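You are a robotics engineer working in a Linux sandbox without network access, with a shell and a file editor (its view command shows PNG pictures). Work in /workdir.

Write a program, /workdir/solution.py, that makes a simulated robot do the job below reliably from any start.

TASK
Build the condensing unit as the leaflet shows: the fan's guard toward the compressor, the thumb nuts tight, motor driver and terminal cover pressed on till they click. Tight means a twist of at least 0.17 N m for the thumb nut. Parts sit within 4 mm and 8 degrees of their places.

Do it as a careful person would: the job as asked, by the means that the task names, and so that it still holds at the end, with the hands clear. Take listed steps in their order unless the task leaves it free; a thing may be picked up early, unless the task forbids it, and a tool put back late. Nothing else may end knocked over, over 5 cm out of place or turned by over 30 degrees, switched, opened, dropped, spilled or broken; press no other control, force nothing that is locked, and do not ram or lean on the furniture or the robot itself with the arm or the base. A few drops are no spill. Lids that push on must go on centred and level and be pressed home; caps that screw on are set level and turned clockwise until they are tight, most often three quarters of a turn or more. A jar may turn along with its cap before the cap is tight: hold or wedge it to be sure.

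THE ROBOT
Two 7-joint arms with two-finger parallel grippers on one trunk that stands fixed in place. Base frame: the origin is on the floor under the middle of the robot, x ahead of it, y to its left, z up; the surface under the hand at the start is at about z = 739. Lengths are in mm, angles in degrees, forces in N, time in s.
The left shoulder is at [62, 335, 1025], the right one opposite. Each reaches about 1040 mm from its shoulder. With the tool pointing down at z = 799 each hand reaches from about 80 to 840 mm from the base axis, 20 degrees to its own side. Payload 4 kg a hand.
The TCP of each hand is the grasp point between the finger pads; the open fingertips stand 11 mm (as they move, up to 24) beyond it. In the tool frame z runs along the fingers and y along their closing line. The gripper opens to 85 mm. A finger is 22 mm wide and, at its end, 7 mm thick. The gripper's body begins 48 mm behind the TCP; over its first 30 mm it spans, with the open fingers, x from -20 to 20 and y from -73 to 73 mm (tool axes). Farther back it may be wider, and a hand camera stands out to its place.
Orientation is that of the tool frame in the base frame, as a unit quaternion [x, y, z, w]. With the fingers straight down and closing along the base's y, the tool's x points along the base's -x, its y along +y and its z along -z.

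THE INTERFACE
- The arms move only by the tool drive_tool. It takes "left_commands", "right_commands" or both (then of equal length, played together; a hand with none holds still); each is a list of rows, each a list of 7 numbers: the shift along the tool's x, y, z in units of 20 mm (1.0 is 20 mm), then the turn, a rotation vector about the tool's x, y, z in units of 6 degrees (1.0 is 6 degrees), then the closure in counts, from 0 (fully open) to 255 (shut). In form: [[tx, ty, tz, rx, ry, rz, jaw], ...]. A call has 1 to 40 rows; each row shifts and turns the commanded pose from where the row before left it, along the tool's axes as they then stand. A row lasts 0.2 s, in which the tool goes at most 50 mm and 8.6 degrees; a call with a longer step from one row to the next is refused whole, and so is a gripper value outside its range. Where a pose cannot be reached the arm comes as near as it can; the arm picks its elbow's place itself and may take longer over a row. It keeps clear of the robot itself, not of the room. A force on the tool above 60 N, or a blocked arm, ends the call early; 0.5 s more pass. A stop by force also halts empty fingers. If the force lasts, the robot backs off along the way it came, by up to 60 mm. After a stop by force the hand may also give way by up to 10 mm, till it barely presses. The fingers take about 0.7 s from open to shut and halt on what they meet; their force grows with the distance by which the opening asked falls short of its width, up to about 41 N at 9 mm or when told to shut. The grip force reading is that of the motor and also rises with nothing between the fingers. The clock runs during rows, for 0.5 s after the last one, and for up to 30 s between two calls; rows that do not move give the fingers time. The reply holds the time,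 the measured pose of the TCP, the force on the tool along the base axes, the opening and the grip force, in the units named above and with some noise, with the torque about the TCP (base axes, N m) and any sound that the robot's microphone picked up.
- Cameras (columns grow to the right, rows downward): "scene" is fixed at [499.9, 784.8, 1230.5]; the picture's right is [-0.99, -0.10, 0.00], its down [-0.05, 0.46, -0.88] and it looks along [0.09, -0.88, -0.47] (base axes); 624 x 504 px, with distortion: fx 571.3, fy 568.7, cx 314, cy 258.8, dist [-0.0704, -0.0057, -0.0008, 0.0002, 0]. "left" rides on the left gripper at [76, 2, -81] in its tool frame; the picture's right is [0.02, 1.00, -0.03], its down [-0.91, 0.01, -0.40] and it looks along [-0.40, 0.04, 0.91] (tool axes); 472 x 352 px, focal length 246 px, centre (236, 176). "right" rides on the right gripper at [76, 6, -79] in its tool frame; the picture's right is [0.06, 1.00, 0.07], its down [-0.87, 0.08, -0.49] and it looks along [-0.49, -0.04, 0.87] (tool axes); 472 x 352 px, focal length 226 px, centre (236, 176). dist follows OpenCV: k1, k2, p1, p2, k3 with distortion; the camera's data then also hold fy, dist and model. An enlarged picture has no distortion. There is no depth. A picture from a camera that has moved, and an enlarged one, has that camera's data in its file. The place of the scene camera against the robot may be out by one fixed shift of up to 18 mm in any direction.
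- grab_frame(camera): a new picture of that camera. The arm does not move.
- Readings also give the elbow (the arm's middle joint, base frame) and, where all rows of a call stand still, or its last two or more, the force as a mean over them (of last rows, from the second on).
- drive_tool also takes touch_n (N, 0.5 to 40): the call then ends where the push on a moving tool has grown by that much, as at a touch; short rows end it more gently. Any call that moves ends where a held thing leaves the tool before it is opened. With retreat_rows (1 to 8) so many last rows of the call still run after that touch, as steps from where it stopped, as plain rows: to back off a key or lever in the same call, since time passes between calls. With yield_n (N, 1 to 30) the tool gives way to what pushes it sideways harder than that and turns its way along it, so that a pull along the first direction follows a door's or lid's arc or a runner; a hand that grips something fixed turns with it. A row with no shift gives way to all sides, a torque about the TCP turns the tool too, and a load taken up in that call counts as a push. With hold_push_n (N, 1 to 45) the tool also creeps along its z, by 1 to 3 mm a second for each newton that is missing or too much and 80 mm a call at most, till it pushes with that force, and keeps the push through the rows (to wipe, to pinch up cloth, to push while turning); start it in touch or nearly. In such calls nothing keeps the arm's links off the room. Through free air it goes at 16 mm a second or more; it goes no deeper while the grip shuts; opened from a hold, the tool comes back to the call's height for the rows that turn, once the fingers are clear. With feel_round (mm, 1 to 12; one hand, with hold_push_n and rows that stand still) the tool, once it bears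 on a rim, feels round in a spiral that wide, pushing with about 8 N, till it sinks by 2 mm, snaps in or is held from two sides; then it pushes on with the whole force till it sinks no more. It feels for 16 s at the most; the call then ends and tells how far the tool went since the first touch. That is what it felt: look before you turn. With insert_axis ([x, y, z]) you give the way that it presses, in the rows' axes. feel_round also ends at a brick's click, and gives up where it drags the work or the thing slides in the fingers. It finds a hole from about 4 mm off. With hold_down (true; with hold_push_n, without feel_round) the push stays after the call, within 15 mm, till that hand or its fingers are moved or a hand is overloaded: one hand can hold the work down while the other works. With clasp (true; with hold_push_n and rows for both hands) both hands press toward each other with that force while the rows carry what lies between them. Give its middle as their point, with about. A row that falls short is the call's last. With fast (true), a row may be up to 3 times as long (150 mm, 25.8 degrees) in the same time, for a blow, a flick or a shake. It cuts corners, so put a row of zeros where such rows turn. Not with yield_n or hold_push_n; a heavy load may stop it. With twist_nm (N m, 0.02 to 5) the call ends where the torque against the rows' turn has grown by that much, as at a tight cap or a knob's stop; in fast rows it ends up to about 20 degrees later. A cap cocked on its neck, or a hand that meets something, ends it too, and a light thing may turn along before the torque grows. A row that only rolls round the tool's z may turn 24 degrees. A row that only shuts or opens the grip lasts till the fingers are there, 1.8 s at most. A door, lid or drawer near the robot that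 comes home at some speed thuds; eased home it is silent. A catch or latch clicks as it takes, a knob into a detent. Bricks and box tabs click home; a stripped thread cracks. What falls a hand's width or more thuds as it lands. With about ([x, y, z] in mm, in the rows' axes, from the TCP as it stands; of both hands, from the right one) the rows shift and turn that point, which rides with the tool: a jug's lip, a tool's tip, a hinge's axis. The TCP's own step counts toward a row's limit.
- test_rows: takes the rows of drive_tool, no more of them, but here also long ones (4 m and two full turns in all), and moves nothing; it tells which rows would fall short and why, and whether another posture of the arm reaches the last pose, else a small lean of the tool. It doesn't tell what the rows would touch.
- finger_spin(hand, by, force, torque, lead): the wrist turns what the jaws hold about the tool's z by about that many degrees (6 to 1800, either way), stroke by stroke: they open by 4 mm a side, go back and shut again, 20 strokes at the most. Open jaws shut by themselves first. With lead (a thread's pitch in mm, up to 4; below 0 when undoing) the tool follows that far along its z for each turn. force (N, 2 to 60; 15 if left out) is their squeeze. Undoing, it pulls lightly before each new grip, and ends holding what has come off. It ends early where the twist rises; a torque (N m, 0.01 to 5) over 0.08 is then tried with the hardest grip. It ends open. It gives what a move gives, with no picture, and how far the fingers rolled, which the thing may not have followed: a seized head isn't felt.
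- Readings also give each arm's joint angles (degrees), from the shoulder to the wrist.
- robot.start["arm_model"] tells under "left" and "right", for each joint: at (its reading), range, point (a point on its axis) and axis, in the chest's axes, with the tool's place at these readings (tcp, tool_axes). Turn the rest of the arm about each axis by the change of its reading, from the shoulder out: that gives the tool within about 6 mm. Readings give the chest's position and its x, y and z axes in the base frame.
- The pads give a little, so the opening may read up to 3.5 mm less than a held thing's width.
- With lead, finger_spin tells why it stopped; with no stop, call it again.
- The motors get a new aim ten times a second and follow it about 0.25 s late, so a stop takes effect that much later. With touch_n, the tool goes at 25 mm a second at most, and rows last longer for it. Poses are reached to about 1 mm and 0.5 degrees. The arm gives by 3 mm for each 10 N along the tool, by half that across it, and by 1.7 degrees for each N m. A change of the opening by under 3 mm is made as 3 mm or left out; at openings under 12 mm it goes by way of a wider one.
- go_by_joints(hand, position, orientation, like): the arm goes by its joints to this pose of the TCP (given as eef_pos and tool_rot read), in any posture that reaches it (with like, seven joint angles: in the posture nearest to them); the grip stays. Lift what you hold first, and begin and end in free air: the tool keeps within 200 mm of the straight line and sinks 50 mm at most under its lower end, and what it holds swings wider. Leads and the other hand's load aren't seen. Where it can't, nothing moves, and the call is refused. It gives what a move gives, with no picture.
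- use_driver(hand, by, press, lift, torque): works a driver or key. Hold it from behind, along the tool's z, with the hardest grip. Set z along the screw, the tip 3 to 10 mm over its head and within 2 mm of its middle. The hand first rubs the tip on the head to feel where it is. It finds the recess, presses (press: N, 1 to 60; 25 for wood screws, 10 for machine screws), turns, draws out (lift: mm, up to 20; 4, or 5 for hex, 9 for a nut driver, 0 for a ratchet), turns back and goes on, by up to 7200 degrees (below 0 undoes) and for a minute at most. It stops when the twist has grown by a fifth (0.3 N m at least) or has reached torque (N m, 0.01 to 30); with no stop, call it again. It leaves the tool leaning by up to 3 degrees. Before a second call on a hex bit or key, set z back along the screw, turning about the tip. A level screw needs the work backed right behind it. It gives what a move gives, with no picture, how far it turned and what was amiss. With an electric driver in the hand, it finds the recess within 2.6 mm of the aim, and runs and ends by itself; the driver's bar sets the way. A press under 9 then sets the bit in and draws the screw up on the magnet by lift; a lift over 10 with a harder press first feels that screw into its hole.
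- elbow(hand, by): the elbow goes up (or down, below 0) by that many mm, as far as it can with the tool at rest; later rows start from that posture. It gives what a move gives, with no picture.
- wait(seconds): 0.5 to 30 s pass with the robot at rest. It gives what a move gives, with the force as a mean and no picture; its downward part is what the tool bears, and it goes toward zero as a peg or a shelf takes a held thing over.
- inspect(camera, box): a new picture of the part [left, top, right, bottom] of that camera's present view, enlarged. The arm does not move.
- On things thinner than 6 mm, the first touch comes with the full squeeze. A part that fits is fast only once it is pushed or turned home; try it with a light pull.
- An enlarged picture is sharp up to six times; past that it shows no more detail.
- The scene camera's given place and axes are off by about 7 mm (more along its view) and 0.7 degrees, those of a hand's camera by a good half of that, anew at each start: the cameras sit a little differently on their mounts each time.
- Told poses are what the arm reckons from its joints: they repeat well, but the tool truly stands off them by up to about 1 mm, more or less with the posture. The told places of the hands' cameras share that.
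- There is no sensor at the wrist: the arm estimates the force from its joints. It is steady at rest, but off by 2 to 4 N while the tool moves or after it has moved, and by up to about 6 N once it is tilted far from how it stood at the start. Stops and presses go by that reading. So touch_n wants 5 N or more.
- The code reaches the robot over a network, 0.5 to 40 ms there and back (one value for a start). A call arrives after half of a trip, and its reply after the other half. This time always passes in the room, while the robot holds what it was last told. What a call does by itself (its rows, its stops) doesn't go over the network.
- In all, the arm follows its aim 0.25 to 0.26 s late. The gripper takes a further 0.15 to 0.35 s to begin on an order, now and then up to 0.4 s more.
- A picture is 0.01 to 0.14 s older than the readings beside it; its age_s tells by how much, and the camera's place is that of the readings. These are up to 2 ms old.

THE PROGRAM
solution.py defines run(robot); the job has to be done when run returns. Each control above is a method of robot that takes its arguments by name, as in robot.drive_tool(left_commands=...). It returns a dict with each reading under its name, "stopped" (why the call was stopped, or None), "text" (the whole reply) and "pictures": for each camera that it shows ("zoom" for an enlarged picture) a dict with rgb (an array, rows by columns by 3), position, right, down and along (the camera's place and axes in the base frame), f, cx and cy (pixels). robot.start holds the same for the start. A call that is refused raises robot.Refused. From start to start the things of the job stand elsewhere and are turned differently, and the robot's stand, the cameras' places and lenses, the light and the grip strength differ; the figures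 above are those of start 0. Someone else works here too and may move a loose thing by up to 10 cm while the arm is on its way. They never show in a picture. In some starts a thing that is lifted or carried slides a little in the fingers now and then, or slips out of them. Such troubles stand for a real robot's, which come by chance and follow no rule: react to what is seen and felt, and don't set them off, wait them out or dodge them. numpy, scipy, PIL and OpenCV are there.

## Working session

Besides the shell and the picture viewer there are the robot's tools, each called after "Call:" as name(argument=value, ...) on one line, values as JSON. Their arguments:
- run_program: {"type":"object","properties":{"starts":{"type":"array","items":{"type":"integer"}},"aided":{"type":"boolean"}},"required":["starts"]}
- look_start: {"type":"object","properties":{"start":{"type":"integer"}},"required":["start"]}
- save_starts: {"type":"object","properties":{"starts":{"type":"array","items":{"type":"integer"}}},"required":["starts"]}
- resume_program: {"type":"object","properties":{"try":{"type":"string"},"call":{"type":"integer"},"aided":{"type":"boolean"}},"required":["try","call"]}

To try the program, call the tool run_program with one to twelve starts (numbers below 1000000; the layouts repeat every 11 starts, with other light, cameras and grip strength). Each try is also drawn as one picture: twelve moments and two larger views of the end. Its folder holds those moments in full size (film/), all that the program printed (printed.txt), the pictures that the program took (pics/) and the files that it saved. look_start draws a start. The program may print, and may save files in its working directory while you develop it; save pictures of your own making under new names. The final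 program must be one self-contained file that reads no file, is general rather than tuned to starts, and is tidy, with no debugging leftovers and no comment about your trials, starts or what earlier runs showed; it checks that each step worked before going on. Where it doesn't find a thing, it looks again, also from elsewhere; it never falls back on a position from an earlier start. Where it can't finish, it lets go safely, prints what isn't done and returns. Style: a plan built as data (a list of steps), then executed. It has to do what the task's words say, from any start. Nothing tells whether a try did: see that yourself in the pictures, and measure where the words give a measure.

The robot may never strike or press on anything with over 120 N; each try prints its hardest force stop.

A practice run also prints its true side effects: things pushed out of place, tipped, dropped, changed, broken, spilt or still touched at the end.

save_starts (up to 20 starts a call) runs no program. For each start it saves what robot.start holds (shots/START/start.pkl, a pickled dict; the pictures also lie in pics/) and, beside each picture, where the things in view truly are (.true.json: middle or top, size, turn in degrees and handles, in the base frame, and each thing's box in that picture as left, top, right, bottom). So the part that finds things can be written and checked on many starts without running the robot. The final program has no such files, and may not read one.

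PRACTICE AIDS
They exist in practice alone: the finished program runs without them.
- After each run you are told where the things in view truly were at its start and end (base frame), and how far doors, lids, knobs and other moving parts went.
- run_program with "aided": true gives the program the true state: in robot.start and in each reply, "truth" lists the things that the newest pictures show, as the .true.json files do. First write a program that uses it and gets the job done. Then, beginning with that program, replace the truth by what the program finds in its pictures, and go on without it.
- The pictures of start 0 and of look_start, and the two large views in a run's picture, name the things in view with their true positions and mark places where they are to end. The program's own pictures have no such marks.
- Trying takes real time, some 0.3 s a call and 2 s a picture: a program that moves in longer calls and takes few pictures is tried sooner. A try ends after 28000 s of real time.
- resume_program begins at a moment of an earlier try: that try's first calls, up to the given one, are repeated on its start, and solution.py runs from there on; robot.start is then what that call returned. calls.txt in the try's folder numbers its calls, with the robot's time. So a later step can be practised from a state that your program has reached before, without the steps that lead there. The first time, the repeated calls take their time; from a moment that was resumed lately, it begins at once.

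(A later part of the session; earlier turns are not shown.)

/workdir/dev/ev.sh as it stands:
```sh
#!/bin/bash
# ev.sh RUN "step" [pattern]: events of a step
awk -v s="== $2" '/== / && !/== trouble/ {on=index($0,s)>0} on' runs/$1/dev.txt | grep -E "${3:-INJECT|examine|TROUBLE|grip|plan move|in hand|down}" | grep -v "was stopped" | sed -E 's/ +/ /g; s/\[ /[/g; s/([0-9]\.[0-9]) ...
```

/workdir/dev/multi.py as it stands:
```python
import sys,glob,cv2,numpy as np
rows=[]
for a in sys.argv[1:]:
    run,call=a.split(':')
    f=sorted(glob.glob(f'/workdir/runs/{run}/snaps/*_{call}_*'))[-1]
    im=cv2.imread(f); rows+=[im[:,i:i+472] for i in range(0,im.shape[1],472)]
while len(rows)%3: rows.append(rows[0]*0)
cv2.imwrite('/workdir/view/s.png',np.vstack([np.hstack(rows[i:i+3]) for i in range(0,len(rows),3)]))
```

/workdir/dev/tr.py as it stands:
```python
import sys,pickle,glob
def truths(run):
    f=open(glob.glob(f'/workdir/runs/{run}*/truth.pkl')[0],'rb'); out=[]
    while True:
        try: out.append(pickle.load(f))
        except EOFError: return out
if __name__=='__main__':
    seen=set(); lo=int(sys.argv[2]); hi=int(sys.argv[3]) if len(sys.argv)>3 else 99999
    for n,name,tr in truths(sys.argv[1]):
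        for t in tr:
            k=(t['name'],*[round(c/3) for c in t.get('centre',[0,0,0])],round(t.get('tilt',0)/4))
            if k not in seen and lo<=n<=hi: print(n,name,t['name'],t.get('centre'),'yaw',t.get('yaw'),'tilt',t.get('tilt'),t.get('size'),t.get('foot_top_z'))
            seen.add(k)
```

```bash
cd /workdir && python3 dev/multi.py 041_start236:615 041_start241:753 041_start233:1075 041_start235:377 && python3 -c "
import cv2; im=cv2.imread('/workdir/view/s.png'); cv2.imwrite('/workdir/view/s.png',cv2.resize(im,None,fx=.8,fy=.8,interpolation=cv2.INTER_AREA))"; grep -H "can't move\|come to hand" runs/041*/dev.txt runs/03[23]*/dev.txt | sed 's/runs.//; s/.dev.txt//' | awk -F: '{k=$1 substr($2,index($2,"]")); if(!(k in s)){s[k]=1; print}}'
```

```text
041_start231:[1000] TROUBLE the hands can't move the condenser as it lies
041_start231:[1248] TROUBLE the hands can't move the discharge pipe as it lies
041_start233:[789] TROUBLE the hands can't move the fan as it lies
041_start233:[1075] TROUBLE the hands can't move the discharge pipe as it lies
041_start234:[646] TROUBLE the thumb nut does not come to hand
041_start235:[474] TROUBLE the hands can't move the thumb nut as it lies
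041_start236:[601] TROUBLE the hands can't move the terminal cover as it lies
041_start239:[732] TROUBLE the hands can't move the fan as it lies
041_start240:[946] TROUBLE the thumb nut does not come to hand
041_start241:[680] TROUBLE the hands can't move the fan as it lies
041_start241:[756] TROUBLE the hands can't move the receiver as it liesTraceback (most recent call last):
  File "/workdir/dev/multi.py", line 5, in <module>
    f=sorted(glob.glob(f'/workdir/runs/{run}/snaps/*_{call}_*'))[-1]
      ~~~~~~~~~~~~~~~~~~~~~~~~~~~~~~~~~~~~~~~~~~~~~~~~~~~~~~~~~~^^^^
IndexError: list index out of range
```

View /workdir/view/s.png

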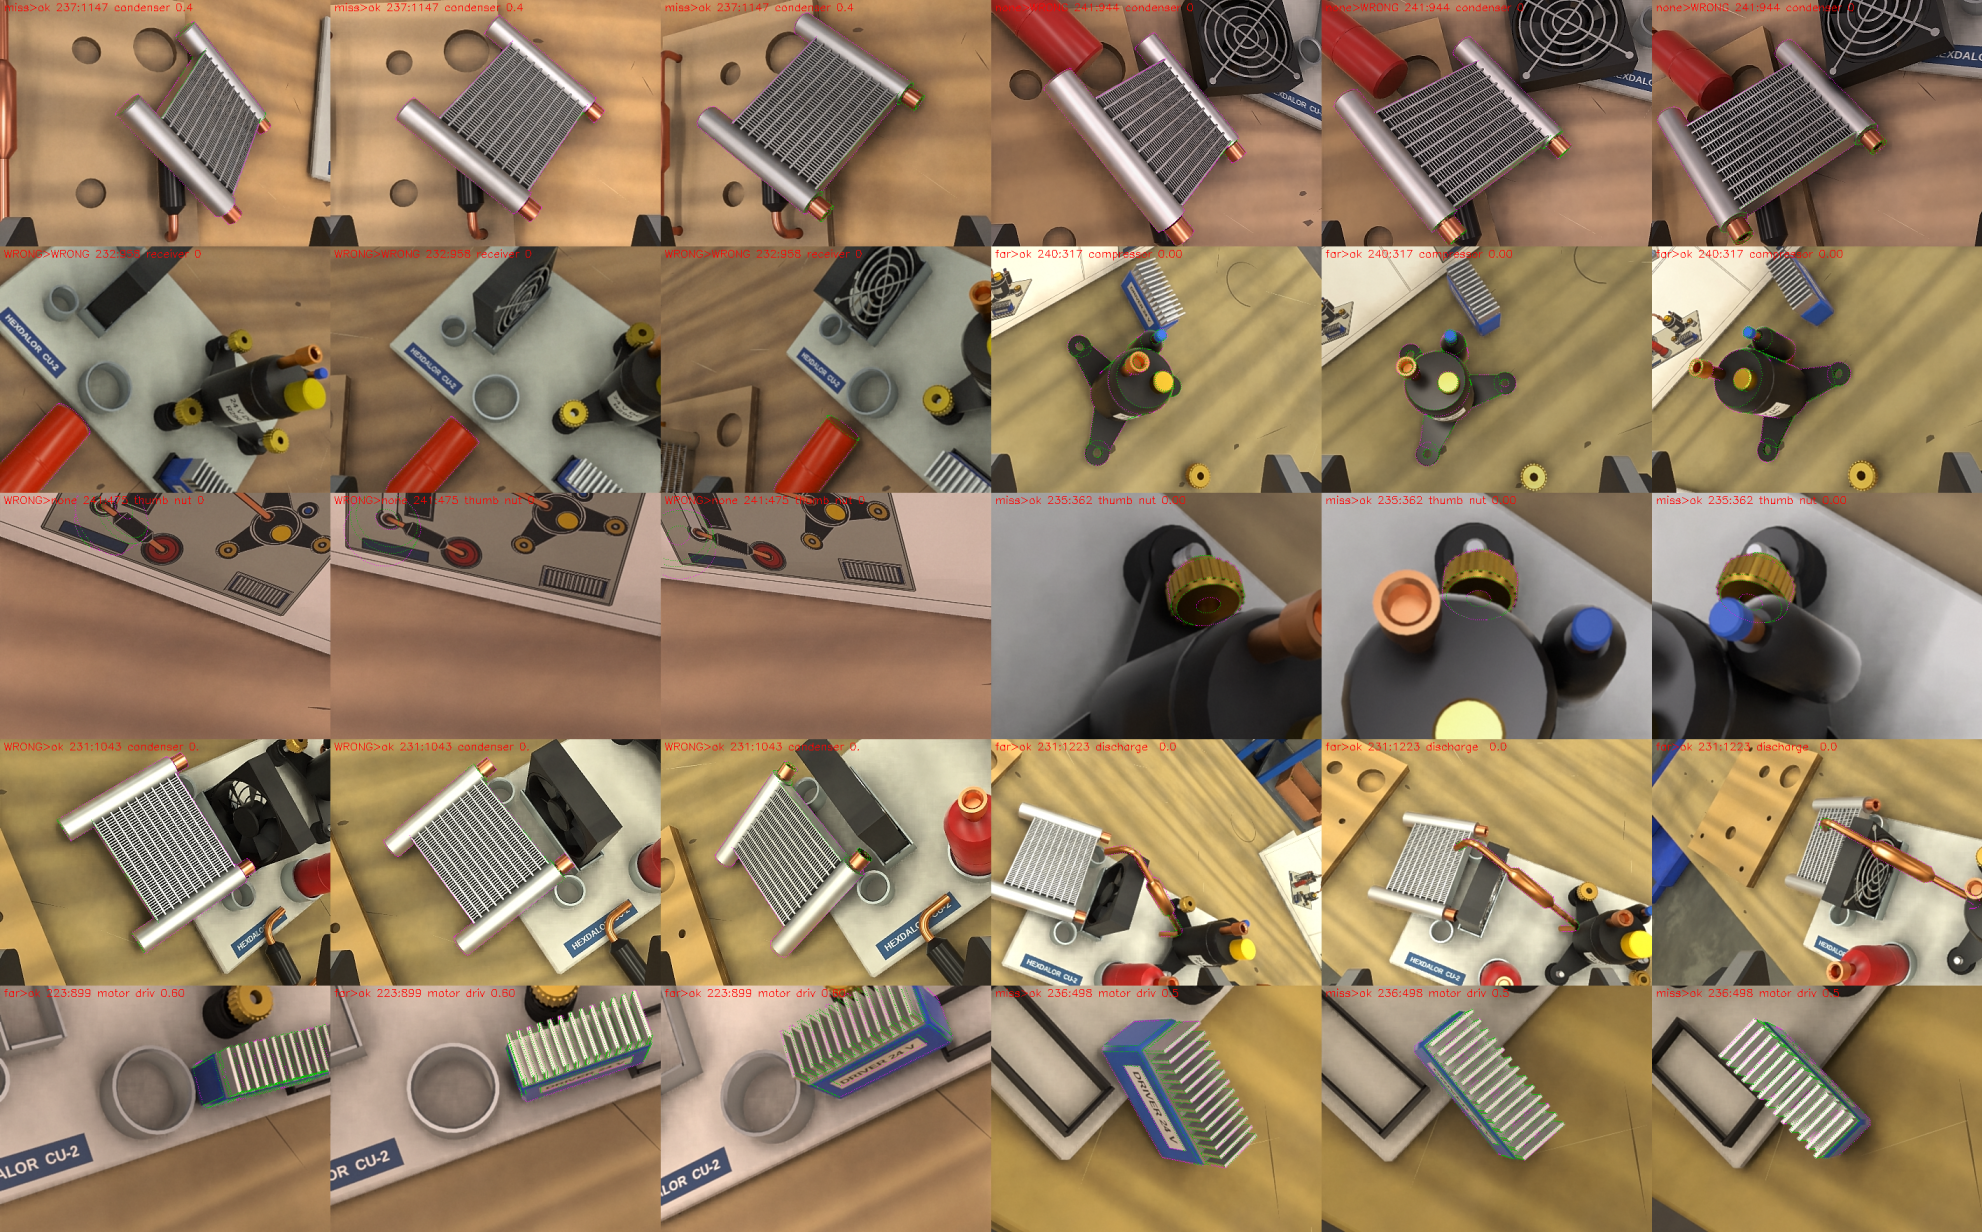

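```bash
cd /workdir && grep -E "examine (disch|cond)" runs/041_start233/dev.txt | head -5 | cut -c1-150; grep -E "examine (cond)" runs/041_start231/dev.txt | head -3 | cut -c1-150;  W=130 dev/ev.sh 041_start240 "set thumb nut" | sed -n '/^.8[0-9][0-9]/,/come to hand/p' | head -40; W=130 dev/ev.sh 041_start234 "set thumb nut 3" | head -40
```

```text
[922] examine condenser [709.64 109.3  884.99] -> condenser [695.46 130.18 770.21] tilt 91.86 bottom 20.65 support 0.0
[938] examine condenser [655.   310.   800.14] -> condenser [653.28 307.85 806.  ] tilt 0.0 bottom 5.86 support 0.79
[1055] examine discharge pipe [702.25  34.63 945.5 ] -> discharge pipe [731.08  42.18 781.8 ] tilt 96.53 bottom 31.42 support 0.0
[1072] examine discharge pipe [670.   265.   757.33] -> discharge pipe [670.8  262.54 756.59] tilt 87.7 bottom 11.72 support 0.81
[914] examine condenser [686.53  -5.62 880.37] -> condenser [720.47  -3.49 761.  ] tilt 99.29 bottom 0.0 support 0.0
[929] examine condenser [680.   130.   749.26] -> condenser [672.71 129.73 757.25] tilt 93.72 bottom 0.0 support 0.86
[957] examine condenser [ 610.28 -107.3   904.74] -> condenser [612.8  -86.46 932.99] tilt 4.06 bottom 130.14 support 0.0
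[802] examine compressor [674.7 304.2 788. ] -> compressor [717.5 315.6 785.5] tilt 82.1 bottom 0.0 support 0.0
[809] examine compressor [733.4 441.7 800. ] -> compressor [756.6 406.4 798.0] tilt 114.1 bottom 0.0 support 0.0
[816] examine compressor [531.1 525.8 781.0] -> compressor [501.9 525.6 814.9] tilt 80.2 bottom 15.1 support 0.0
[816] plan move 0.7 (array([653.03, 235.97, 749.9]), 90)
[816] grip thumb nut ('left', 1, 47, -42, -0.0, 5.1, 2.8)
[821] gripped -0.8 40.9 [-0.1 0.3 0.4 0.0 -0.1 0.0] [-0.2 0.4 0.2]
[823] in hand thumb nut [-0.5 0.4 0.0 -0.0 0.6 -0.5] support 0.9 [-2.4 0.0 2.3 -0. 1.0 -0. ] 0.9
[826] in hand thumb nut [-0.2 -0.3 -0. 0. -0.1 -0.0] support 0.8 [1.1 -0. -1.4 -0. 0.0 -0. ] 0.83
[828] down [0.1 0.8 0.0] [0.2 1.5 3.7]
[831] plan move 0.2 (array([660. , 240. , 738.0]), 0)
[831] grip thumb nut ('left', 20, -24, 66, 0.0, 14.6, 6.7)
[839] TROUBLE the fingers did not get hold of the thumb nut
[861] examine compressor [669.7 309.2 800. ] -> compressor [688.4 331.2 782.7] tilt 86.9 bottom 0.0 support 0.0
[867] examine compressor [860.2 250.7 788. ] -> compressor [869.2 272.5 835.4] tilt 101.1 bottom 47.9 support 0.0
[874] examine compressor [490.5 429.2 800. ] -> compressor [467.8 414.0 783.1] tilt 103.4 bottom 0.0 support 0.0
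[880] examine compressor [923.9 245.3 781.0] -> compressor [917.6 247.5 796.7] tilt 88.3 bottom 12.0 support 0.0
[890] plan move 1.1 (array([653.03, 235.97, 749.9]), 90)
[890] grip thumb nut ('left', 0, 0, 0, 0.0, 0.1, 0.1)
[895] gripped -0.8 40.5 [0.2 -0.0 -0.1 0.4 0. -0.1] [-0.3 -0.4 1.6]
[897] in hand thumb nut [0. 0.0 0.0 0. 0.3 -1.0] support 0.9 [-0.1 0.0 0.1 0. 0.1 -0. ] 0.91
[899] in hand thumb nut [-0.1 -0.5 0.0 -0.0 -0.1 0.3] support 0.9 [1.2 -0. -1.5 0. -0.2 -0. ] 0.85
[901] down [0.3 0. 0.0] [-0.2 -1.8 3.5]
[904] plan move 0.9 (array([653.03, 235.97, 749.9]), 90)
[904] grip thumb nut ('left', 0, 0, 0, 0.0, 0.2, 0.1)
[909] gripped -0.8 40.0 [-0.1 -0.3 0.0 0.0 0.2 0.1 ] [-0.4 -2.1 0.5]
[911] in hand thumb nut [-0.1 -0.4 -0.0 -0.0 0.1 -0.2 ] support 0.9 [1.3 -0. -1.8 -0. -0.1 -0. ] 0.91
[913] in hand thumb nut [-0. 0.2 0.0 -0. -0.0 -0.4] support 0.9 [-0.2 0. 0.3 0. 0.4 0. ] 0.91
[915] down [0.6 -0.3 -0.4] [-0.5 -0.5 1.8]
[918] plan move 0.9 (array([653.03, 235.97, 749.9]), 90)
[918] grip thumb nut ('left', 0, 0, 0, 0.0, 0.2, 0.1)
[923] gripped -0.8 41.0 [0.0 0.0 -0.1 -0.2 -0.1 0.1] [-0.3 -1.2 -1.3]
[925] in hand thumb nut [-0.5 -0.0 -0.0 -0. 0.0 -0.0] support 0.9 [-0.0 -0. -0.5 -0. -0.0 -0. ] 0.91
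[927] in hand thumb nut [0.0 0.2 -0.0 0. 0. 0.0] support 0.8 [-0.5 -0.0 0.6 -0. 0.7 0. ] 0.91
[929] down [0.0 -0.0 -0.3] [0.6 -0.7 3. ]
[932] plan move 0.9 (array([653.03, 235.97, 749.9]), 90)
[932] grip thumb nut ('left', 0, 0, 0, 0.0, 0.2, 0.1)
[937] gripped -0.8 38.7 [-0.2 0.0 -0.7 0.0 0.2 0. ] [1.7 1.1 0.5]
[939] in hand thumb nut [-0.1 -0.0 0.0 -0.0 0.0 -0.3] support 0.9 [-0.0 -0. -0.1 -0. 0.1 -0. ] 0.93
[941] in hand thumb nut [-0.0 0.2 0.0 -0.0 -0.0 -0.2] support 0.9 [-0.8 -0. 0.9 -0. 0.7 0. ] 0.93
[943] down [0.5 -0.4 -0.0] [-0.3 -0.4 2.9]
[559] grip thumb nut ('left', 0, 0, 0, 0.0, 0.0, 0.3)
[565] gripped -1.1 35.8 [-0.2 0.1 -0.1 -0.2 -0.0 0.2] [-1.4 -1.9 0.4]
[567] in hand thumb nut [0.1 0.9 0.0 -0.0 0.3 0.2] support 0.8 [-0.4 0. 0.7 -0. -1.0 0. ] 0.6
[569] INJECTED DROP thumb nut [615.0 48.5 880.3]
[570] TROUBLE the thumb nut has slipped
[581] examine thumb nut [629.6 93.9 846.8] -> thumb nut [645.7 66.7 800.6] tilt 95.4 bottom 42.9 support 0.47
[587] examine thumb nut [645.7 66.7 800.6] -> thumb nut [650.0 41.6 765.0] tilt 178.6 bottom 11.1 support 0.79
[587] plan move 6.6 (array([592.57, -100. , 757.2]), 90)
[587] grip thumb nut ('left', 16, 47, -42, -0.0, 13.5, 3.0)
[592] gripped -1.1 35.6 [0.0 -0.0 -0.4 0.1 0.3 0.1] [-3.6 -2. 0.7]
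[594] in hand thumb nut [0.2 0.2 0.1 0.0 0.6 0.5] support 0.9 [-1.3 0. 2.1 -0. 1. 0. ] 0.94
[597] in hand thumb nut [-0.4 0.2 0.0 -0.0 0.4 -0.1] support 0.9 [-1.4 0. 1.3 -0. 0.5 0. ] 0.94
[599] down [0.7 0.4 0.7] [-3.9 -0.7 3.7]
[602] plan move 7.0 (array([592.57, -100. , 757.2]), 90)
[602] grip thumb nut ('right', 0, 0, 0, 0.0, 0.1, 0.0)
[609] gripped -1.1 35.4 [0.5 0.0 -0.1 -0.1 -0.3 0.0] [0.7 1.5 3.6]
[611] in hand thumb nut [0.2 0.0 -0.0 0. 0.1 -0.0] support 0.8 [0.7 0. -0.6 0. -0.0 0. ] 0.87
[613] in hand thumb nut [-0.5 -0.1 -0.0 0.0 0.1 -0.2] support 0.8 [0.2 -0. -1.0 0. -0.3 -0. ] 0.9
[615] down [-0.5 0.5 0.6] [-0.8 -1.4 8.7]
[618] plan move 7.0 (array([592.57, -100. , 757.2]), 90)
[618] grip thumb nut ('right', 0, 0, 0, 0.0, 0.1, 0.0)
[623] gripped -1.1 36.0 [-0.2 -0.3 0.0 0.0 0.2 0.0] [0.1 0.3 3. ]
[625] in hand thumb nut [-0.3 -0.4 -0.0 -0. 0.3 -0.3 ] support 0.8 [1.5 -0. -2.3 0. -0.1 -0. ] 0.89
[627] in hand thumb nut [0.1 0.1 -0.0 0.0 -0.1 0.1] support 0.8 [0.5 0. -0.4 -0. -0.1 0. ] 0.89
[629] down [0.3 -0.2 0.3] [0.6 -0.6 6.8]
[632] plan move 7.3 (array([592.57, -100. , 757.2]), 90)
[632] grip thumb nut ('right', 0, 0, 0, 0.0, 0.1, 0.0)
[637] gripped -1.1 34.6 [0.0 0.4 0.3 0.0 -0.0 0.3] [2.8 1.8 2.7]
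[639] in hand thumb nut [-0.3 0.2 -0.0 0.0 0.3 -0.0] support 0.8 [0.1 0. -0.6 0. 0.2 0. ] 0.87
[641] in hand thumb nut [-0.1 0.2 -0.0 0.0 0.2 0.0] support 0.8 [-0.0 0. -0.2 -0. 0.1 0. ] 0.89
[643] down [0.2 0.2 0.0] [0.4 -0.2 7.5]
[646] TROUBLE the thumb nut does not come to hand
[657] plan move 1.3 (array([600. , -100. , 746.3]), 0)
[657] grip thumb nut ('right', 20, -24, 66, 0.0, 13.9, 5.8)
[663] gripped -1.1 35.4 [-0.0 -0.1 -0.1 0.1 -0.1 -0.0] [2.7 -0.7 3.6]
[665] in hand thumb nut [0.1 -0.0 -0.0 -0.0 0.0 -0.3] support 0.8 slid [2.2 0.0 -2.3 0. -1.7 0. ] 0.91
[668] in hand thumb nut [-0.1 0.3 0.0 -0.0 -1.3 -0.4] support 0.8 slid [-2.9 0. 3.2 0. -0.0 -0. ] 0.9
[670] down [0.8 -0.3 1.1 ] [1.3 -2. 7.4]
[673] grip thumb nut ('left', 0, 0, 0, 0.0, 0.0, 0.3)
[681] gripped 0.4 37.0 [0.5 0.9 0.1 -0.0 -0.1 0.3] [-2.4 -1.8 0.8]
```

```bash
cd /workdir && W=140 dev/ev.sh 041_start231 "set the condenser" | head -24; python3 dev/multi.py 041_start236:615 041_start241:753 041_start233:1072 041_start235:377 && python3 -c "
import cv2; im=cv2.imread('/workdir/view/s.png'); cv2.imwrite('/workdir/view/s.png',cv2.resize(im,None,fx=.7,fy=.7,interpolation=cv2.INTER_AREA))"
```

```text
[887] grip condenser ('left', 0, 24, 24, 0.0, 1.6, 8.2)
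[892] gripped -0.1 32.6 [-0.5 0.2 -0.6 -0.1 0.0 0.1 ] [0.9 -1. 2.7]
[894] in hand condenser [-0.2 0.6 0. 0.1 0.1 -0.0] support 0.9 [0.0 -0. -1.1 -0. 2.1 0. ] 0.57
[896] INJECTED DROP condenser [687.6 160.9 867.7]
[897] TROUBLE the condenser has slipped
[914] examine condenser [686.5 -5.6 880.3] -> condenser [720.4 -3.4 761. ] tilt 99.2 bottom 0.0 support 0.0
[929] examine condenser [680. 130. 749.2] -> condenser [672.7 129.7 757.2] tilt 93.7 bottom 0.0 support 0.86
[932] plan move 6.9 (array([487.08, -369.45, 749.2]), 90)
[932] grip condenser ('left', 21, 39, 42, 0.0, 3.6, 3.7)
[937] gripped -1.0 18.8 [-0.1 0.6 0.6 -0.3 -0.1 0.1] [-0.1 -1.9 3.3]
[939] in hand condenser [0.0 0. 0. 0.0 -0.1 0.1] support 0.2 [5.9 0.2 -1.2 0. -7.3 -0. ] 0.32
[939] in hand condenser [0.0 0. 0. 0.0 -0.1 0.1] support 0.2 [-10.9 1.5 18.7 0. 0.8 0. ] 0.32
[939] in hand condenser [0.0 0. 0. 0.0 -0.1 0.1] support 0.2 slid [-4.1 1.3 12.5 0. -0.0 -0. ] 0.36
[939] in hand condenser [-4.1 1.3 12.5 0. -0.0 -0. ] support 0.3 [-2.0 0.3 2.4 -0. -51.2 0. ] 0.42
[939] TROUBLE the condenser has slipped
[957] examine condenser [610.2 -107.3 904.7] -> condenser [612.8 -86.4 932.9] tilt 4.0 bottom 130.1 support 0.0
[970] examine condenser [635. 40. 761.2] -> condenser [638.0 49.6 768.9] tilt 76.2 bottom 0.0 support 0.85
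[974] plan move 5.2 (array([487.08, -369.45, 749.2]), 90)
[974] grip condenser ('left', 21, 56, 42, 0.0, 9.0, 3.7)
[980] gripped -1.0 19.0 [0.1 0.1 -0.4 -0.2 -0.2 -0.1] [-2.1 0.3 2.5]
[981] TROUBLE the condenser has slipped
[996] examine condenser [637.2 49.8 899.3] -> condenser [669.1 40.3 771.5] tilt 67.9 bottom 0.0 support 0.74
[1000] plan move 9.9 None
[1000] TROUBLE the hands can't move the condenser as it lies
```

View /workdir/view/s.png

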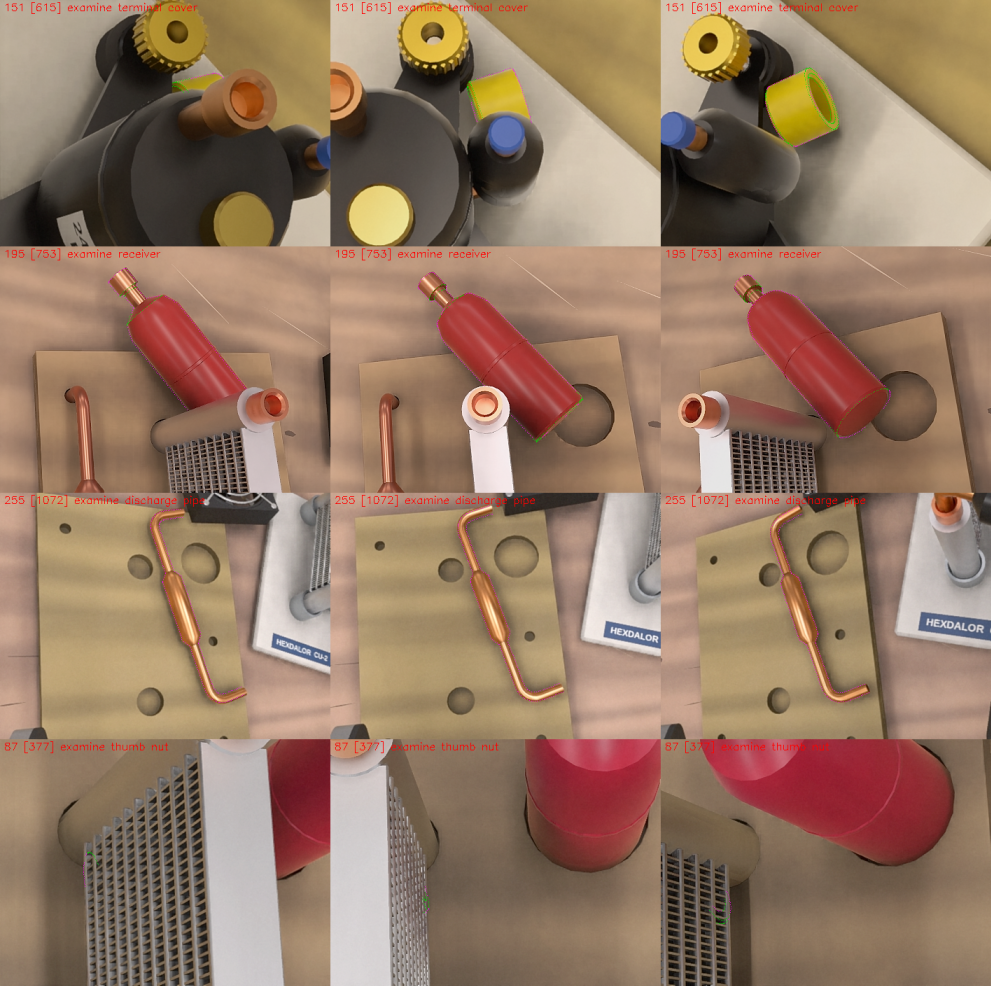

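```bash
cd /workdir && for f in runs/0[234]*/dev.txt; do grep -H -A7 -E "grip condenser \('[a-z]+', (1|16|21)," $f; done | grep -v sight | sed -E 's/runs.//; s/.dev.txt.//; s/ +/ /g;s/([0-9]\.[0-9])[0-9]( |\])/\1\2/g' | cut -c1-150 | head -50; sed -n '936,940p;979,982p' runs/041_start231/log.txt | cut -c1-260; python3 dev/multi.py 041_start231:929 041_start231:934 041_start231:939 041_start231:976;  python3 dev/tr.py 041_start231 930 1000 | grep cond; grep -E "^(891|892|893) " runs/041_start231/log.txt | cut -c1-150
```

```text
022_start9[574] grip condenser ('left', 1, 53, -36, 0.0, 4.8, 2.4)
022_start9[580] gripped -1.2 42.6 [ 0.4 -0.0 0.6 -0.1 -0.1 0.0] [ 3. -1.6 0.4]
022_start9[582] in hand condenser [ 1.3 -0.5 0.0 0.0 -0.1 -0.5] support 0.3 slid [-17.4 0.5 9.8 -0.2 0.2 -0.7] 0.55
022_start9[582] TROUBLE the condenser has slipped
022_start9[582] == trouble 1529
022_start9[585] down stopped in row 7 (left hand): the force on the tool changed [-0.6 -0.6 1.2] [2.1 0. 1.4]
--
022_start9[599] grip condenser ('left', 1, 47, -42, 0.0, 4.4, 2.8)
022_start9[605] gripped -1.2 40.6 [ 0.6 0.1 -0.5 -0.1 -0.0 0.1] [ 2.3 -0.4 0.6]
022_start9[607] in hand condenser [ 0.3 -0.0 0.0 -0.0 0.3 -0.5] support 0.3 slid [-1.3 0.2 2.4 -0.5 -6.6 -0.7 ] 0.83
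022_start9[610] in hand condenser [-0.7 0.6 -0.0 -0.3 -0.4 0.5] support 0.2 slid [10.8 1.7 13.4 -9.1 14.4 -2.3 ] 0.47
022_start9[610] TROUBLE the condenser has slipped
022_start9[610] == trouble 1618
022_start9[614] down [ 1.3 -0.7 -0.9] [ 1.2 -0.9 1.4]
041_start231[932] grip condenser ('left', 21, 39, 42, 0.0, 3.6, 3.7)
041_start231[937] gripped -1.0 18.8 [-0.1 0.6 0.6 -0.3 -0.1 0.1] [-0.1 -1.9 3.3]
041_start231[939] in hand condenser [ 0.0 0. 0. 0.0 -0.1 0.1] support 0.2 [ 5.9 0.2 -1.2 0. -7.3 -0. ] 0.32
041_start231[939] in hand condenser [ 0.0 0. 0. 0.0 -0.1 0.1] support 0.2 [-10.9 1.5 18.7 0. 0.8 0. ] 0.32
041_start231[939] in hand condenser [ 0.0 0. 0. 0.0 -0.1 0.1] support 0.2 slid [-4.1 1.3 12.5 0. -0.0 -0. ] 0.36
041_start231[939] in hand condenser [-4.1 1.3 12.5 0. -0.0 -0. ] support 0.3 [ -2.0 0.3 2.4 -0. -51.2 0. ] 0.42
041_start231[939] TROUBLE the condenser has slipped
--
041_start231[974] grip condenser ('left', 21, 56, 42, 0.0, 9.0, 3.7)
041_start231[980] gripped -1.0 19.0 [ 0.1 0.1 -0.4 -0.2 -0.2 -0.1] [-2.1 0.3 2.5]
041_start231[981] TROUBLE the condenser has slipped
041_start231[981] == trouble 6031
936 drive_tool {'left_commands': 1, 'touch_n': 8} 2734.6 [745.6, 113.4, 780.3] [0.0, -1.6, 2.8] [0.52, 0.35, 0.21] 21.3 0.0 [-11.1, 63.5, -35.1, 77.1, 5.6, 19.4, 56.4] []
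937 drive_tool {'left_commands': 2} 2736.4 [745.7, 113.4, 780.4] [-0.1, -1.9, 3.3] [0.62, 0.31, 0.23] 13.2 18.8 [-11.0, 63.5, -35.0, 77.1, 5.6, 19.4, 56.3] []
938 drive_tool {'left_commands': 16} 2740.1 [746.0, 114.1, 911.5] [-0.9, -1.3, 2.1] [0.48, 0.15, 0.2] 13.5 19.8 [-11.5, 51.8, -36.7, 73.3, 3.4, 32.9, 52.1] []
939 inspect {'camera': 'left', 'box': [195, 145, 472, 352]} 
940 drive_tool {'left_commands': 2} 2752.1 [746.0, 114.1, 911.3] [-0.9, -1.4, 2.1] [0.5, 0.16, 0.2] 13.5 19.8 [-11.5, 51.8, -36.7, 73.4, 3.4, 32.9, 52.1] []
979 drive_tool {'left_commands': 1, 'touch_n': 8} 2933.9 [708.4, 32.7, 796.9] [-1.1, -0.2, 2.1] [0.53, 0.15, 0.27] 21.6 0.1 [-19.9, 76.5, -54.2, 78.4, -6.3, 19.7, 79.5] []
980 drive_tool {'left_commands': 2} 2935.9 [708.7, 32.9, 797.0] [-2.1, 0.3, 2.5] [0.55, 0.08, 0.31] 13.2 19.0 [-19.6, 76.2, -53.6, 78.0, -6.4, 20.3, 78.9] []
981 drive_tool {'left_commands': 16} 2939.2 [708.3, 32.7, 928.0] [-1.7, 0.7, 3.0] [0.6, 0.13, 0.35] 20.1 0.8 [-19.5, 61.8, -53.7, 77.3, -9.1, 28.8, 69.7] ['stopped in row 16 (left hand): the held thing left the tool; the commanded pose is now the measured one'
982 drive_tool {'left_commands': 2} 2940.1 [708.3, 32.7, 928.1] [-1.9, 0.8, 3.1] [0.6, 0.1, 0.37] 10.5 0.1 [-19.5, 61.8, -53.7, 77.3, -9.1, 28.9, 69.7] []
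938 drive_tool finned condenser [696.0, 106.0, 829.0] yaw 130.0 tilt 31 [21.0, 134.0, 122.0] [760.0, 898.0]
941 drive_tool finned condenser [638.0, 50.0, 768.0] yaw 91.0 tilt 77 [21.0, 134.0, 122.0] [739.0, 798.0]
981 drive_tool finned condenser [669.0, 41.0, 770.0] yaw 95.0 tilt 69 [21.0, 134.0, 122.0] [738.0, 801.0]
891 drive_tool {'left_commands': 1, 'touch_n': 8} 2555.1 [682.1, 255.9, 858.2] [0.1, -0.5, 2.5] [0.12, 0.14, 0.07] 32.4 0.0 [5.9, 39.4, -2.9, 92.3, 9.
892 drive_tool {'left_commands': 2} 2556.6 [682.2, 255.9, 859.6] [0.9, -1.0, 2.7] [0.13, 0.23, 0.01] 16.8 32.6 [5.9, 39.3, -3.0, 92.2, 9.6, 24.9, -13.
893 drive_tool {'left_commands': 5} 2558.1 [683.0, 256.1, 883.8] [0.3, -1.0, 0.7] [0.23, 0.21, -0.04] 16.8 32.9 [5.5, 37.3, -3.5, 90.7, 9.2, 28.5, -12Traceback (most recent call last):
  File "/workdir/dev/multi.py", line 5, in <module>
    f=sorted(glob.glob(f'/workdir/runs/{run}/snaps/*_{call}_*'))[-1]
      ~~~~~~~~~~~~~~~~~~~~~~~~~~~~~~~~~~~~~~~~~~~~~~~~~~~~~~~~~~^^^^
IndexError: list index out of range
```

View /workdir/view/s.png

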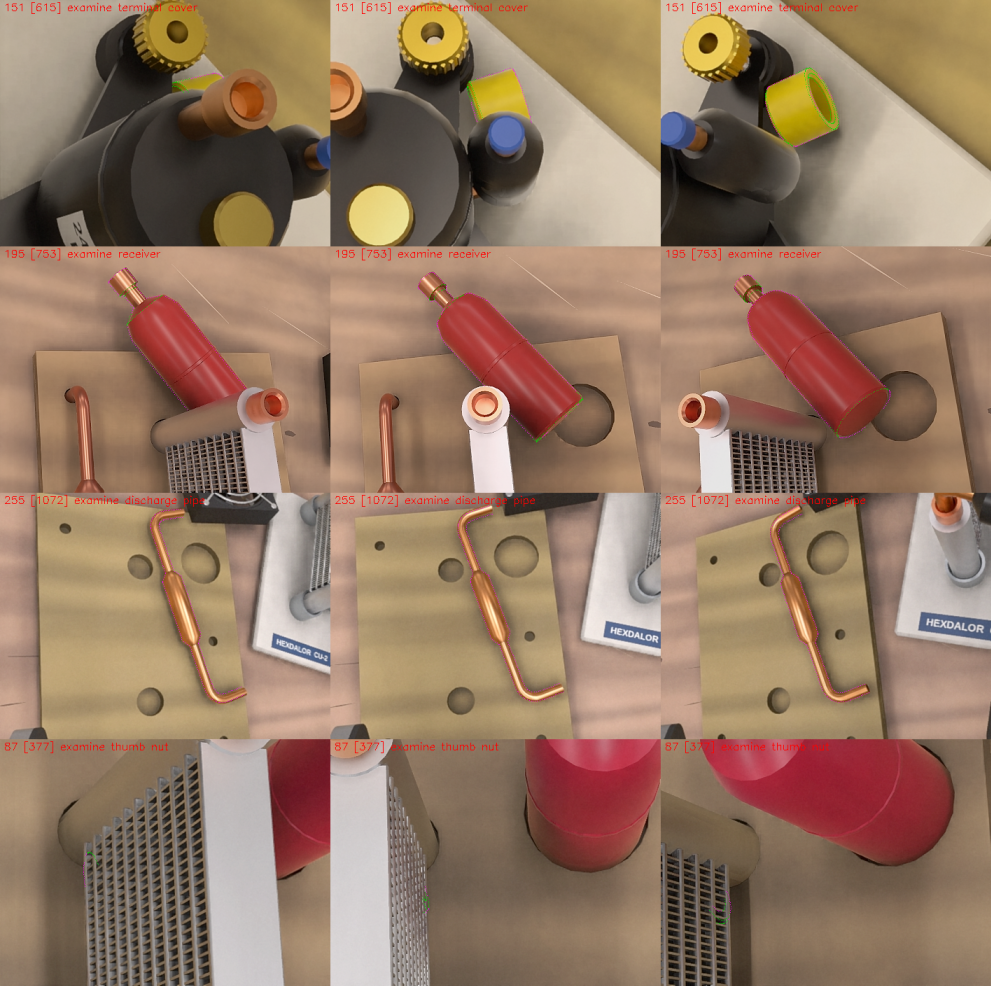

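```bash
cd /workdir && cat /tmp/ex2.txt | tail -30; ps aux | grep -c ex2; grep -vE '^(ok>ok|none>none|miss>ok|far>ok|WRONG>ok|far>far)' dev/ex_last.txt | cut -c1-220 | head -60; cmp solution.py dev/final_v4.py && echo same
```

```text
4
WRONG>WRONG 231:644 terminal c 0.68>0.68 tilt 180 bot 0 top 0.92 like 0.57 s 0.61 0.67 0.68 | None 9s
WRONG>WRONG 231:650 terminal c 0.72>0.73 tilt 179 bot 0 top 0.93 like 0.58 s 0.64 0.74 0.73 | None 9s
WRONG>far 231:1244 discharge  0.75>0.00 tilt 151 bot 0 top 0.40 like 0.26 s 0.62 0.62 0.66 | ([34, -23, -6], 4, None) 5s
WRONG>WRONG 232:958 receiver 0.66>0.92 tilt 90 bot 0 top 0.72 like 0.71 s 0.92 0.92 0.92 | None 2s
WRONG>far 235:377 thumb nut 0.85>0.51 tilt 52 bot 32 top 0.49 like -0.47 s 0.25 0.26 0.67 | ([2, 1, -7], 95, None) 9s
WRONG>none 241:475 thumb nut 0.68>0.43 tilt 27 bot 29 top 0.55 like -0.00 s 0.43 0.44 0.43 | None 9s
WRONG>WRONG 231:388 thumb nut 0.66>0.67 tilt 56 bot 0 top 0.66 like 0.59 s 0.66 0.67 0.68 | ([-3, 0, 9], 180, 32) 9s
ok>WRONG 231:436 thumb nut 0.75>0.69 tilt 0 bot 6 top 0.90 like 0.86 s 0.72 0.72 0.71 | ([-1, 0, 6], 180, 11) 10s
far>WRONG 231:1034 liquid pip 0.00>0.79 tilt 109 bot 0 top 0.66 like 0.61 s 0.77 0.77 0.78 | ([0, -2, -5], 87, 68) 5s
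ok>WRONG 234:587 thumb nut 0.79>0.76 tilt 5 bot 6 top 0.90 like 0.87 s 0.73 0.76 0.76 | ([0, 1, 4], 180, 24) 9s
ok>miss 234:1041 condenser 0.86>0.00 tilt 24 bot 0 top -0.03 like -0.13 s 0.23 0.23 0.23 | ([-13, -9, 3], 7, 8) 3s
ok>miss 236:598 terminal c 0.92>0.00 tilt 98 bot 6 top 0.48 like 0.40 s 0.44 0.44 0.44 | ([-1, -3, 5], 90, 21) 8s
ok>miss 236:615 terminal c 0.89>0.00 tilt 90 bot 12 top 0.28 like 0.19 s 0.40 0.50 0.56 | ([0, 0, 0], 90, 1) 8s
ok>WRONG 237:477 thumb nut 0.91>0.79 tilt 0 bot 6 top 0.99 like 0.95 s 0.72 0.75 0.78 | ([-1, 2, 7], 180, 35) 9s
none>WRONG 200:151 compressor 0.00>0.80 tilt 0 bot 0 top 0.74 like 0.73 s 0.80 0.80 0.80 | None 5s
none>WRONG 232:903 fan 0.00>0.93 tilt 0 bot 12 top 0.46 like 0.41 s 0.44 0.44 0.95 | None 5s
none>WRONG 232:1521 receiver 0.00>0.94 tilt 180 bot 0 top 0.36 like 0.34 s 0.94 0.94 0.94 | None 2s
none>WRONG 232:1759 receiver 0.00>0.94 tilt 180 bot 0 top 0.32 like 0.32 s 0.94 0.94 0.94 | None 2s
none>WRONG 237:1941 condenser 0.00>0.82 tilt 99 bot 0 top 0.55 like 0.49 s 0.82 0.82 0.82 | None 2s
none>WRONG 240:260 compressor 0.00>0.78 tilt 0 bot 0 top 0.70 like 0.67 s 0.77 0.77 0.78 | None 15s
none>WRONG 240:535 compressor 0.00>0.78 tilt 0 bot 0 top 0.75 like 0.72 s 0.78 0.78 0.78 | None 16s
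none>WRONG 240:668 compressor 0.00>0.81 tilt 0 bot 0 top 0.66 like 0.63 s 0.81 0.81 0.81 | None 5s
none>WRONG 240:1599 compressor 0.00>0.81 tilt 0 bot 0 top 0.52 like 0.50 s 0.81 0.81 0.81 | None 5s
none>WRONG 241:926 condenser 0.00>0.81 tilt 86 bot 0 top 0.63 like 0.57 s 0.78 0.78 0.81 | None 5s
none>WRONG 241:1103 condenser 0.45>0.73 tilt 87 bot 0 top 0.57 like 0.53 s 0.62 0.62 0.72 | None 7s
none>WRONG 241:1311 condenser 0.50>0.77 tilt 86 bot 0 top 0.67 like 0.63 s 0.64 0.64 0.77 | None 8s
none>WRONG 241:944 condenser 0.55>0.77 tilt 87 bot 0 top 0.69 like 0.67 s 0.64 0.64 0.77 | None 10s
same
```

```bash
cd /workdir && ls dev src runs | head -120; wc -l src/*; diff -r dev/src_v4b src | head -300
```

```text
dev:
C0.pkl
aim.py
audit.py
ba.pkl
ba.py
base.py
build.sh
cal0.py
cal_018_0.pkl
cal_018_1.pkl
cal_018_10.pkl
cal_018_2.pkl
cal_018_3.pkl
cal_018_4.pkl
cal_018_5.pkl
cal_018_6.pkl
cal_018_7.pkl
cal_018_8.pkl
cal_018_9.pkl
drop.py
ed.py
ev.sh
ex2.py
ex_cases.pkl
ex_class.py
ex_last.txt
ex_test.py
exlib.py
final_v1.py
final_v2.py
final_v3.py
final_v4.py
h.py
h2.py
handlook.py
held_new.pkl
held_old.pkl
held_test.py
lg.py
lib.py
mosaic.py
multi.py
new1.py
new2.py
notight.py
nut_test.py
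pics.py
plan_test.py
pmodels.py
reset.py
route_test.py
search_test.py
seed.py
sheet.py
side_test.py
slide_test.py
snaps.py
src_v1
src_v4b
st.py
state.py
state11.py
survey.py
t.py
t2.py
t3.py
top.py
tr.py
upto.py
x1.py
x2.py
x3.py
x4.py
x5.py
x_cal.py
y1.py
y2.py
y3.py
y4.py
y5.py
y6.py
y7.py
y8.py
z1.py

runs:
002_start1
003_start0
004_start0
005_start0
006_start0
007_start0
009_start0
010_start0
010_start9
011_start0
012_start0
013_start0
014_start0
015_start0
016_start0
017_start0
018_start0
018_start1
018_start10
018_start2
018_start3
018_start4
018_start5
018_start6
018_start7
018_start8
018_start9
019_start0
019_start1
019_start10
019_start2
019_start3
019_start4
    24 src/00_head.py
    42 src/01_dev.py
   185 src/10_geometry.py
   224 src/20_models.py
   112 src/30_view.py
   113 src/35_fit.py
   171 src/37_colour.py
   234 src/40_arm.py
   192 src/50_bench.py
   293 src/55_search.py
   115 src/60_grips.py
   471 src/70_skills.py
    94 src/80_plan.py
  2270 total
diff -r dev/src_v4b/10_geometry.py src/10_geometry.py
75a76,79
> # Frames whose z axes are spread evenly over all directions.
> ALL_ROUND = [pose(yaw=137.5 * k, pitch=np.degrees(np.arccos(z))) for k, z in enumerate(np.linspace(1, -1, 40))]
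> 
> 
diff -r dev/src_v4b/37_colour.py src/37_colour.py
34c34
<     ratios = np.log((rgb + 20) / (cv2.medianBlur(view.rgb.astype(np.uint8), min(window, 99)) + 20.0))
---
>     ratios = np.log((rgb + 20) / (cv2.medianBlur(view.rgb.astype(np.uint8), min(window, 199)) + 20.0))
49d48
<         self.trim()
134a134,171
> 
> 
> class Likeness:
>     """How much of a part's colours its mesh covers in the views, less what it covers of the bench and known things."""
> 
>     def __init__(self, colours, mesh):
>         self.mesh, self.views, self.level, self.votes = mesh, colours.views, colours.level, []
>         points, faces = mesh.scatter(400)
>         eyes = [1000 * frame[:3, 2] for frame in ALL_ROUND]
>         facing = np.maximum(eyes @ mesh.normals[faces].T, 0)
>         bare = (facing * [~mesh.hides(eye, points) for eye in eyes]).sum(0) / facing.sum(0)
>         chosen = np.searchsorted(np.cumsum(bare), (np.arange(200) + 0.5) / 200 * bare.sum())
>         self.points, self.normals = points[chosen], mesh.normals[faces[chosen]]
>         self.tints = np.array([TINTS[name] for name in mesh.colours[faces[chosen]]])
>         for maps in colours.maps:
>             strange = cv2.morphologyEx(ramp(maps[..., :5].max(2), 0.4, 0.8), cv2.MORPH_CLOSE, np.ones((7, 7)))
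>             votes = (np.maximum(1.3 * strange[..., None], 2 * maps[..., :5]) - 1) * maps[..., 6:]
>             self.votes.append(np.pad(cv2.GaussianBlur(votes, (0, 0), 3), [(1, 1), (1, 1), (0, 0)]))
> 
>     def score(self, frames):
>         turns, total = np.swapaxes(frames[..., :3, :3], -1, -2), 0
>         points, normals = self.points @ turns + frames[..., None, :3, 3], self.normals @ turns
>         for view, votes in zip(self.views, self.votes):
>             pixels = np.clip(view.project(points) + 1.5, 0, view.size + 1).astype(int)
>             areas = np.maximum((normals * unit(view.eye - points)).sum(-1), 0)
>             total = total + (votes[pixels[..., 1], pixels[..., 0], self.tints] * areas).mean(-1)
>         return total
> 
>     def climb(self, frames):
>         """Nudges each frame toward more likeness, in ever smaller steps; gives the frames, the best first."""
>         mesh, rng = self.mesh, np.random.default_rng(0)
>         stride = np.repeat([norm(mesh.high - mesh.middle) / 6 + 4, 20], 3)
>         for share in np.geomspace(1, 0.08, 24):
>             nudges = [np.eye(4), *map(twist, rng.normal(0, share * stride, (29, 6)))]
>             tries = frames[:, None] @ pose(mesh.middle) @ nudges @ pose(-mesh.middle)
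>             tries[..., 2, 3] = np.maximum(tries[..., 2, 3], self.level - (tries[..., 2, :3] @ self.points.T).min(-1))
>             frames = tries[np.arange(len(tries)), self.score(tries).argmax(1)]
>         return frames[np.argsort(-self.score(frames))]
diff -r dev/src_v4b/55_search.py src/55_search.py
32c32,34
<     return ColourMap([view for arm in bench.arms for view in arm.views], bench.level, *AREA)
---
>     colours = ColourMap([view for arm in bench.arms for view in arm.views], bench.level, *AREA)
>     colours.trim()
>     return colours
168,170c170,185
<     middle, centred = carry(frame, mesh.middle), sized(pose(), scale_of(frame)) @ pose(-mesh.middle)
<     tips = np.degrees(np.arccos(np.linspace(1, -1, 40)))
<     return [pose(middle, 137.5 * k, tip) @ centred for k, tip in enumerate(tips)]
---
>     return sized(pose(carry(frame, mesh.middle)), scale_of(frame)) @ ALL_ROUND @ pose(-mesh.middle)
> 
> 
> def guess_by_edges(bench, kind, place, frames, views):
>     stances = pose((*place[:2], bench.level)) @ any_way(bench, kind, floors_near(bench, place))
>     found = [locate(kind, [frame], views, [], 24, turn)[1] for group, turn in ((frames, 8), (stances, 180))
>              for frame in group]
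>     return sorted(found, key=lambda frame: support(kind.mesh, frame, views, [], bench.solids()))[-4:]
> 
> 
> def guess_by_colour(bench, kind, place, frames, views):
>     colours = ColourMap(views, bench.level, *AREA)
>     colours.blank(bench.solids(*bench.all(BOARD)))
>     stances = [pose((*place[:2], bench.level), yaw) @ stance
>                for stance in any_way(bench, kind, [6]) for yaw in range(0, 360, 30)]
>     return Likeness(colours, kind.mesh).climb(np.array(frames + stances))[:12]
176,180c191,194
<     stances = pose((*place[:2], bench.level)) @ any_way(bench, kind, floors_near(bench, place))
<     found = [locate(kind, [frame], views, [], 24, turn) for group, turn in ((frames, 8), (stances, 180))
<              for frame in group]
<     seeds = sorted((frame for _, frame in found), key=lambda frame: support(mesh, frame, views, [], others))[-4:]
<     share, frame = roam(mesh, seeds, views, [], (4, 4, 5, 7, 7, 5), 12)
---
>     guesses = [roam(mesh, guess(bench, kind, place, frames, views), views, [], (4, 4, 5, 7, 7, 5), 12)[1]
>                for guess in (guess_by_edges, guess_by_colour)]
>     frame = max(guesses, key=lambda frame: support(mesh, frame, views, [], others))
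>     share = support(mesh, frame, views, [])
184,185c198,199
<     for shift, radius in ((5, 14), (7, 0), (16, 0), (5, 14), (3, 14)):
<         if share < 0.79 and shift < norm(half) / 2:
---
>     for shift, radius in ((5, 14), (7, 0), (3, 14)):
>         if 0.4 < share < 0.79 and shift < norm(half) / 2:
```

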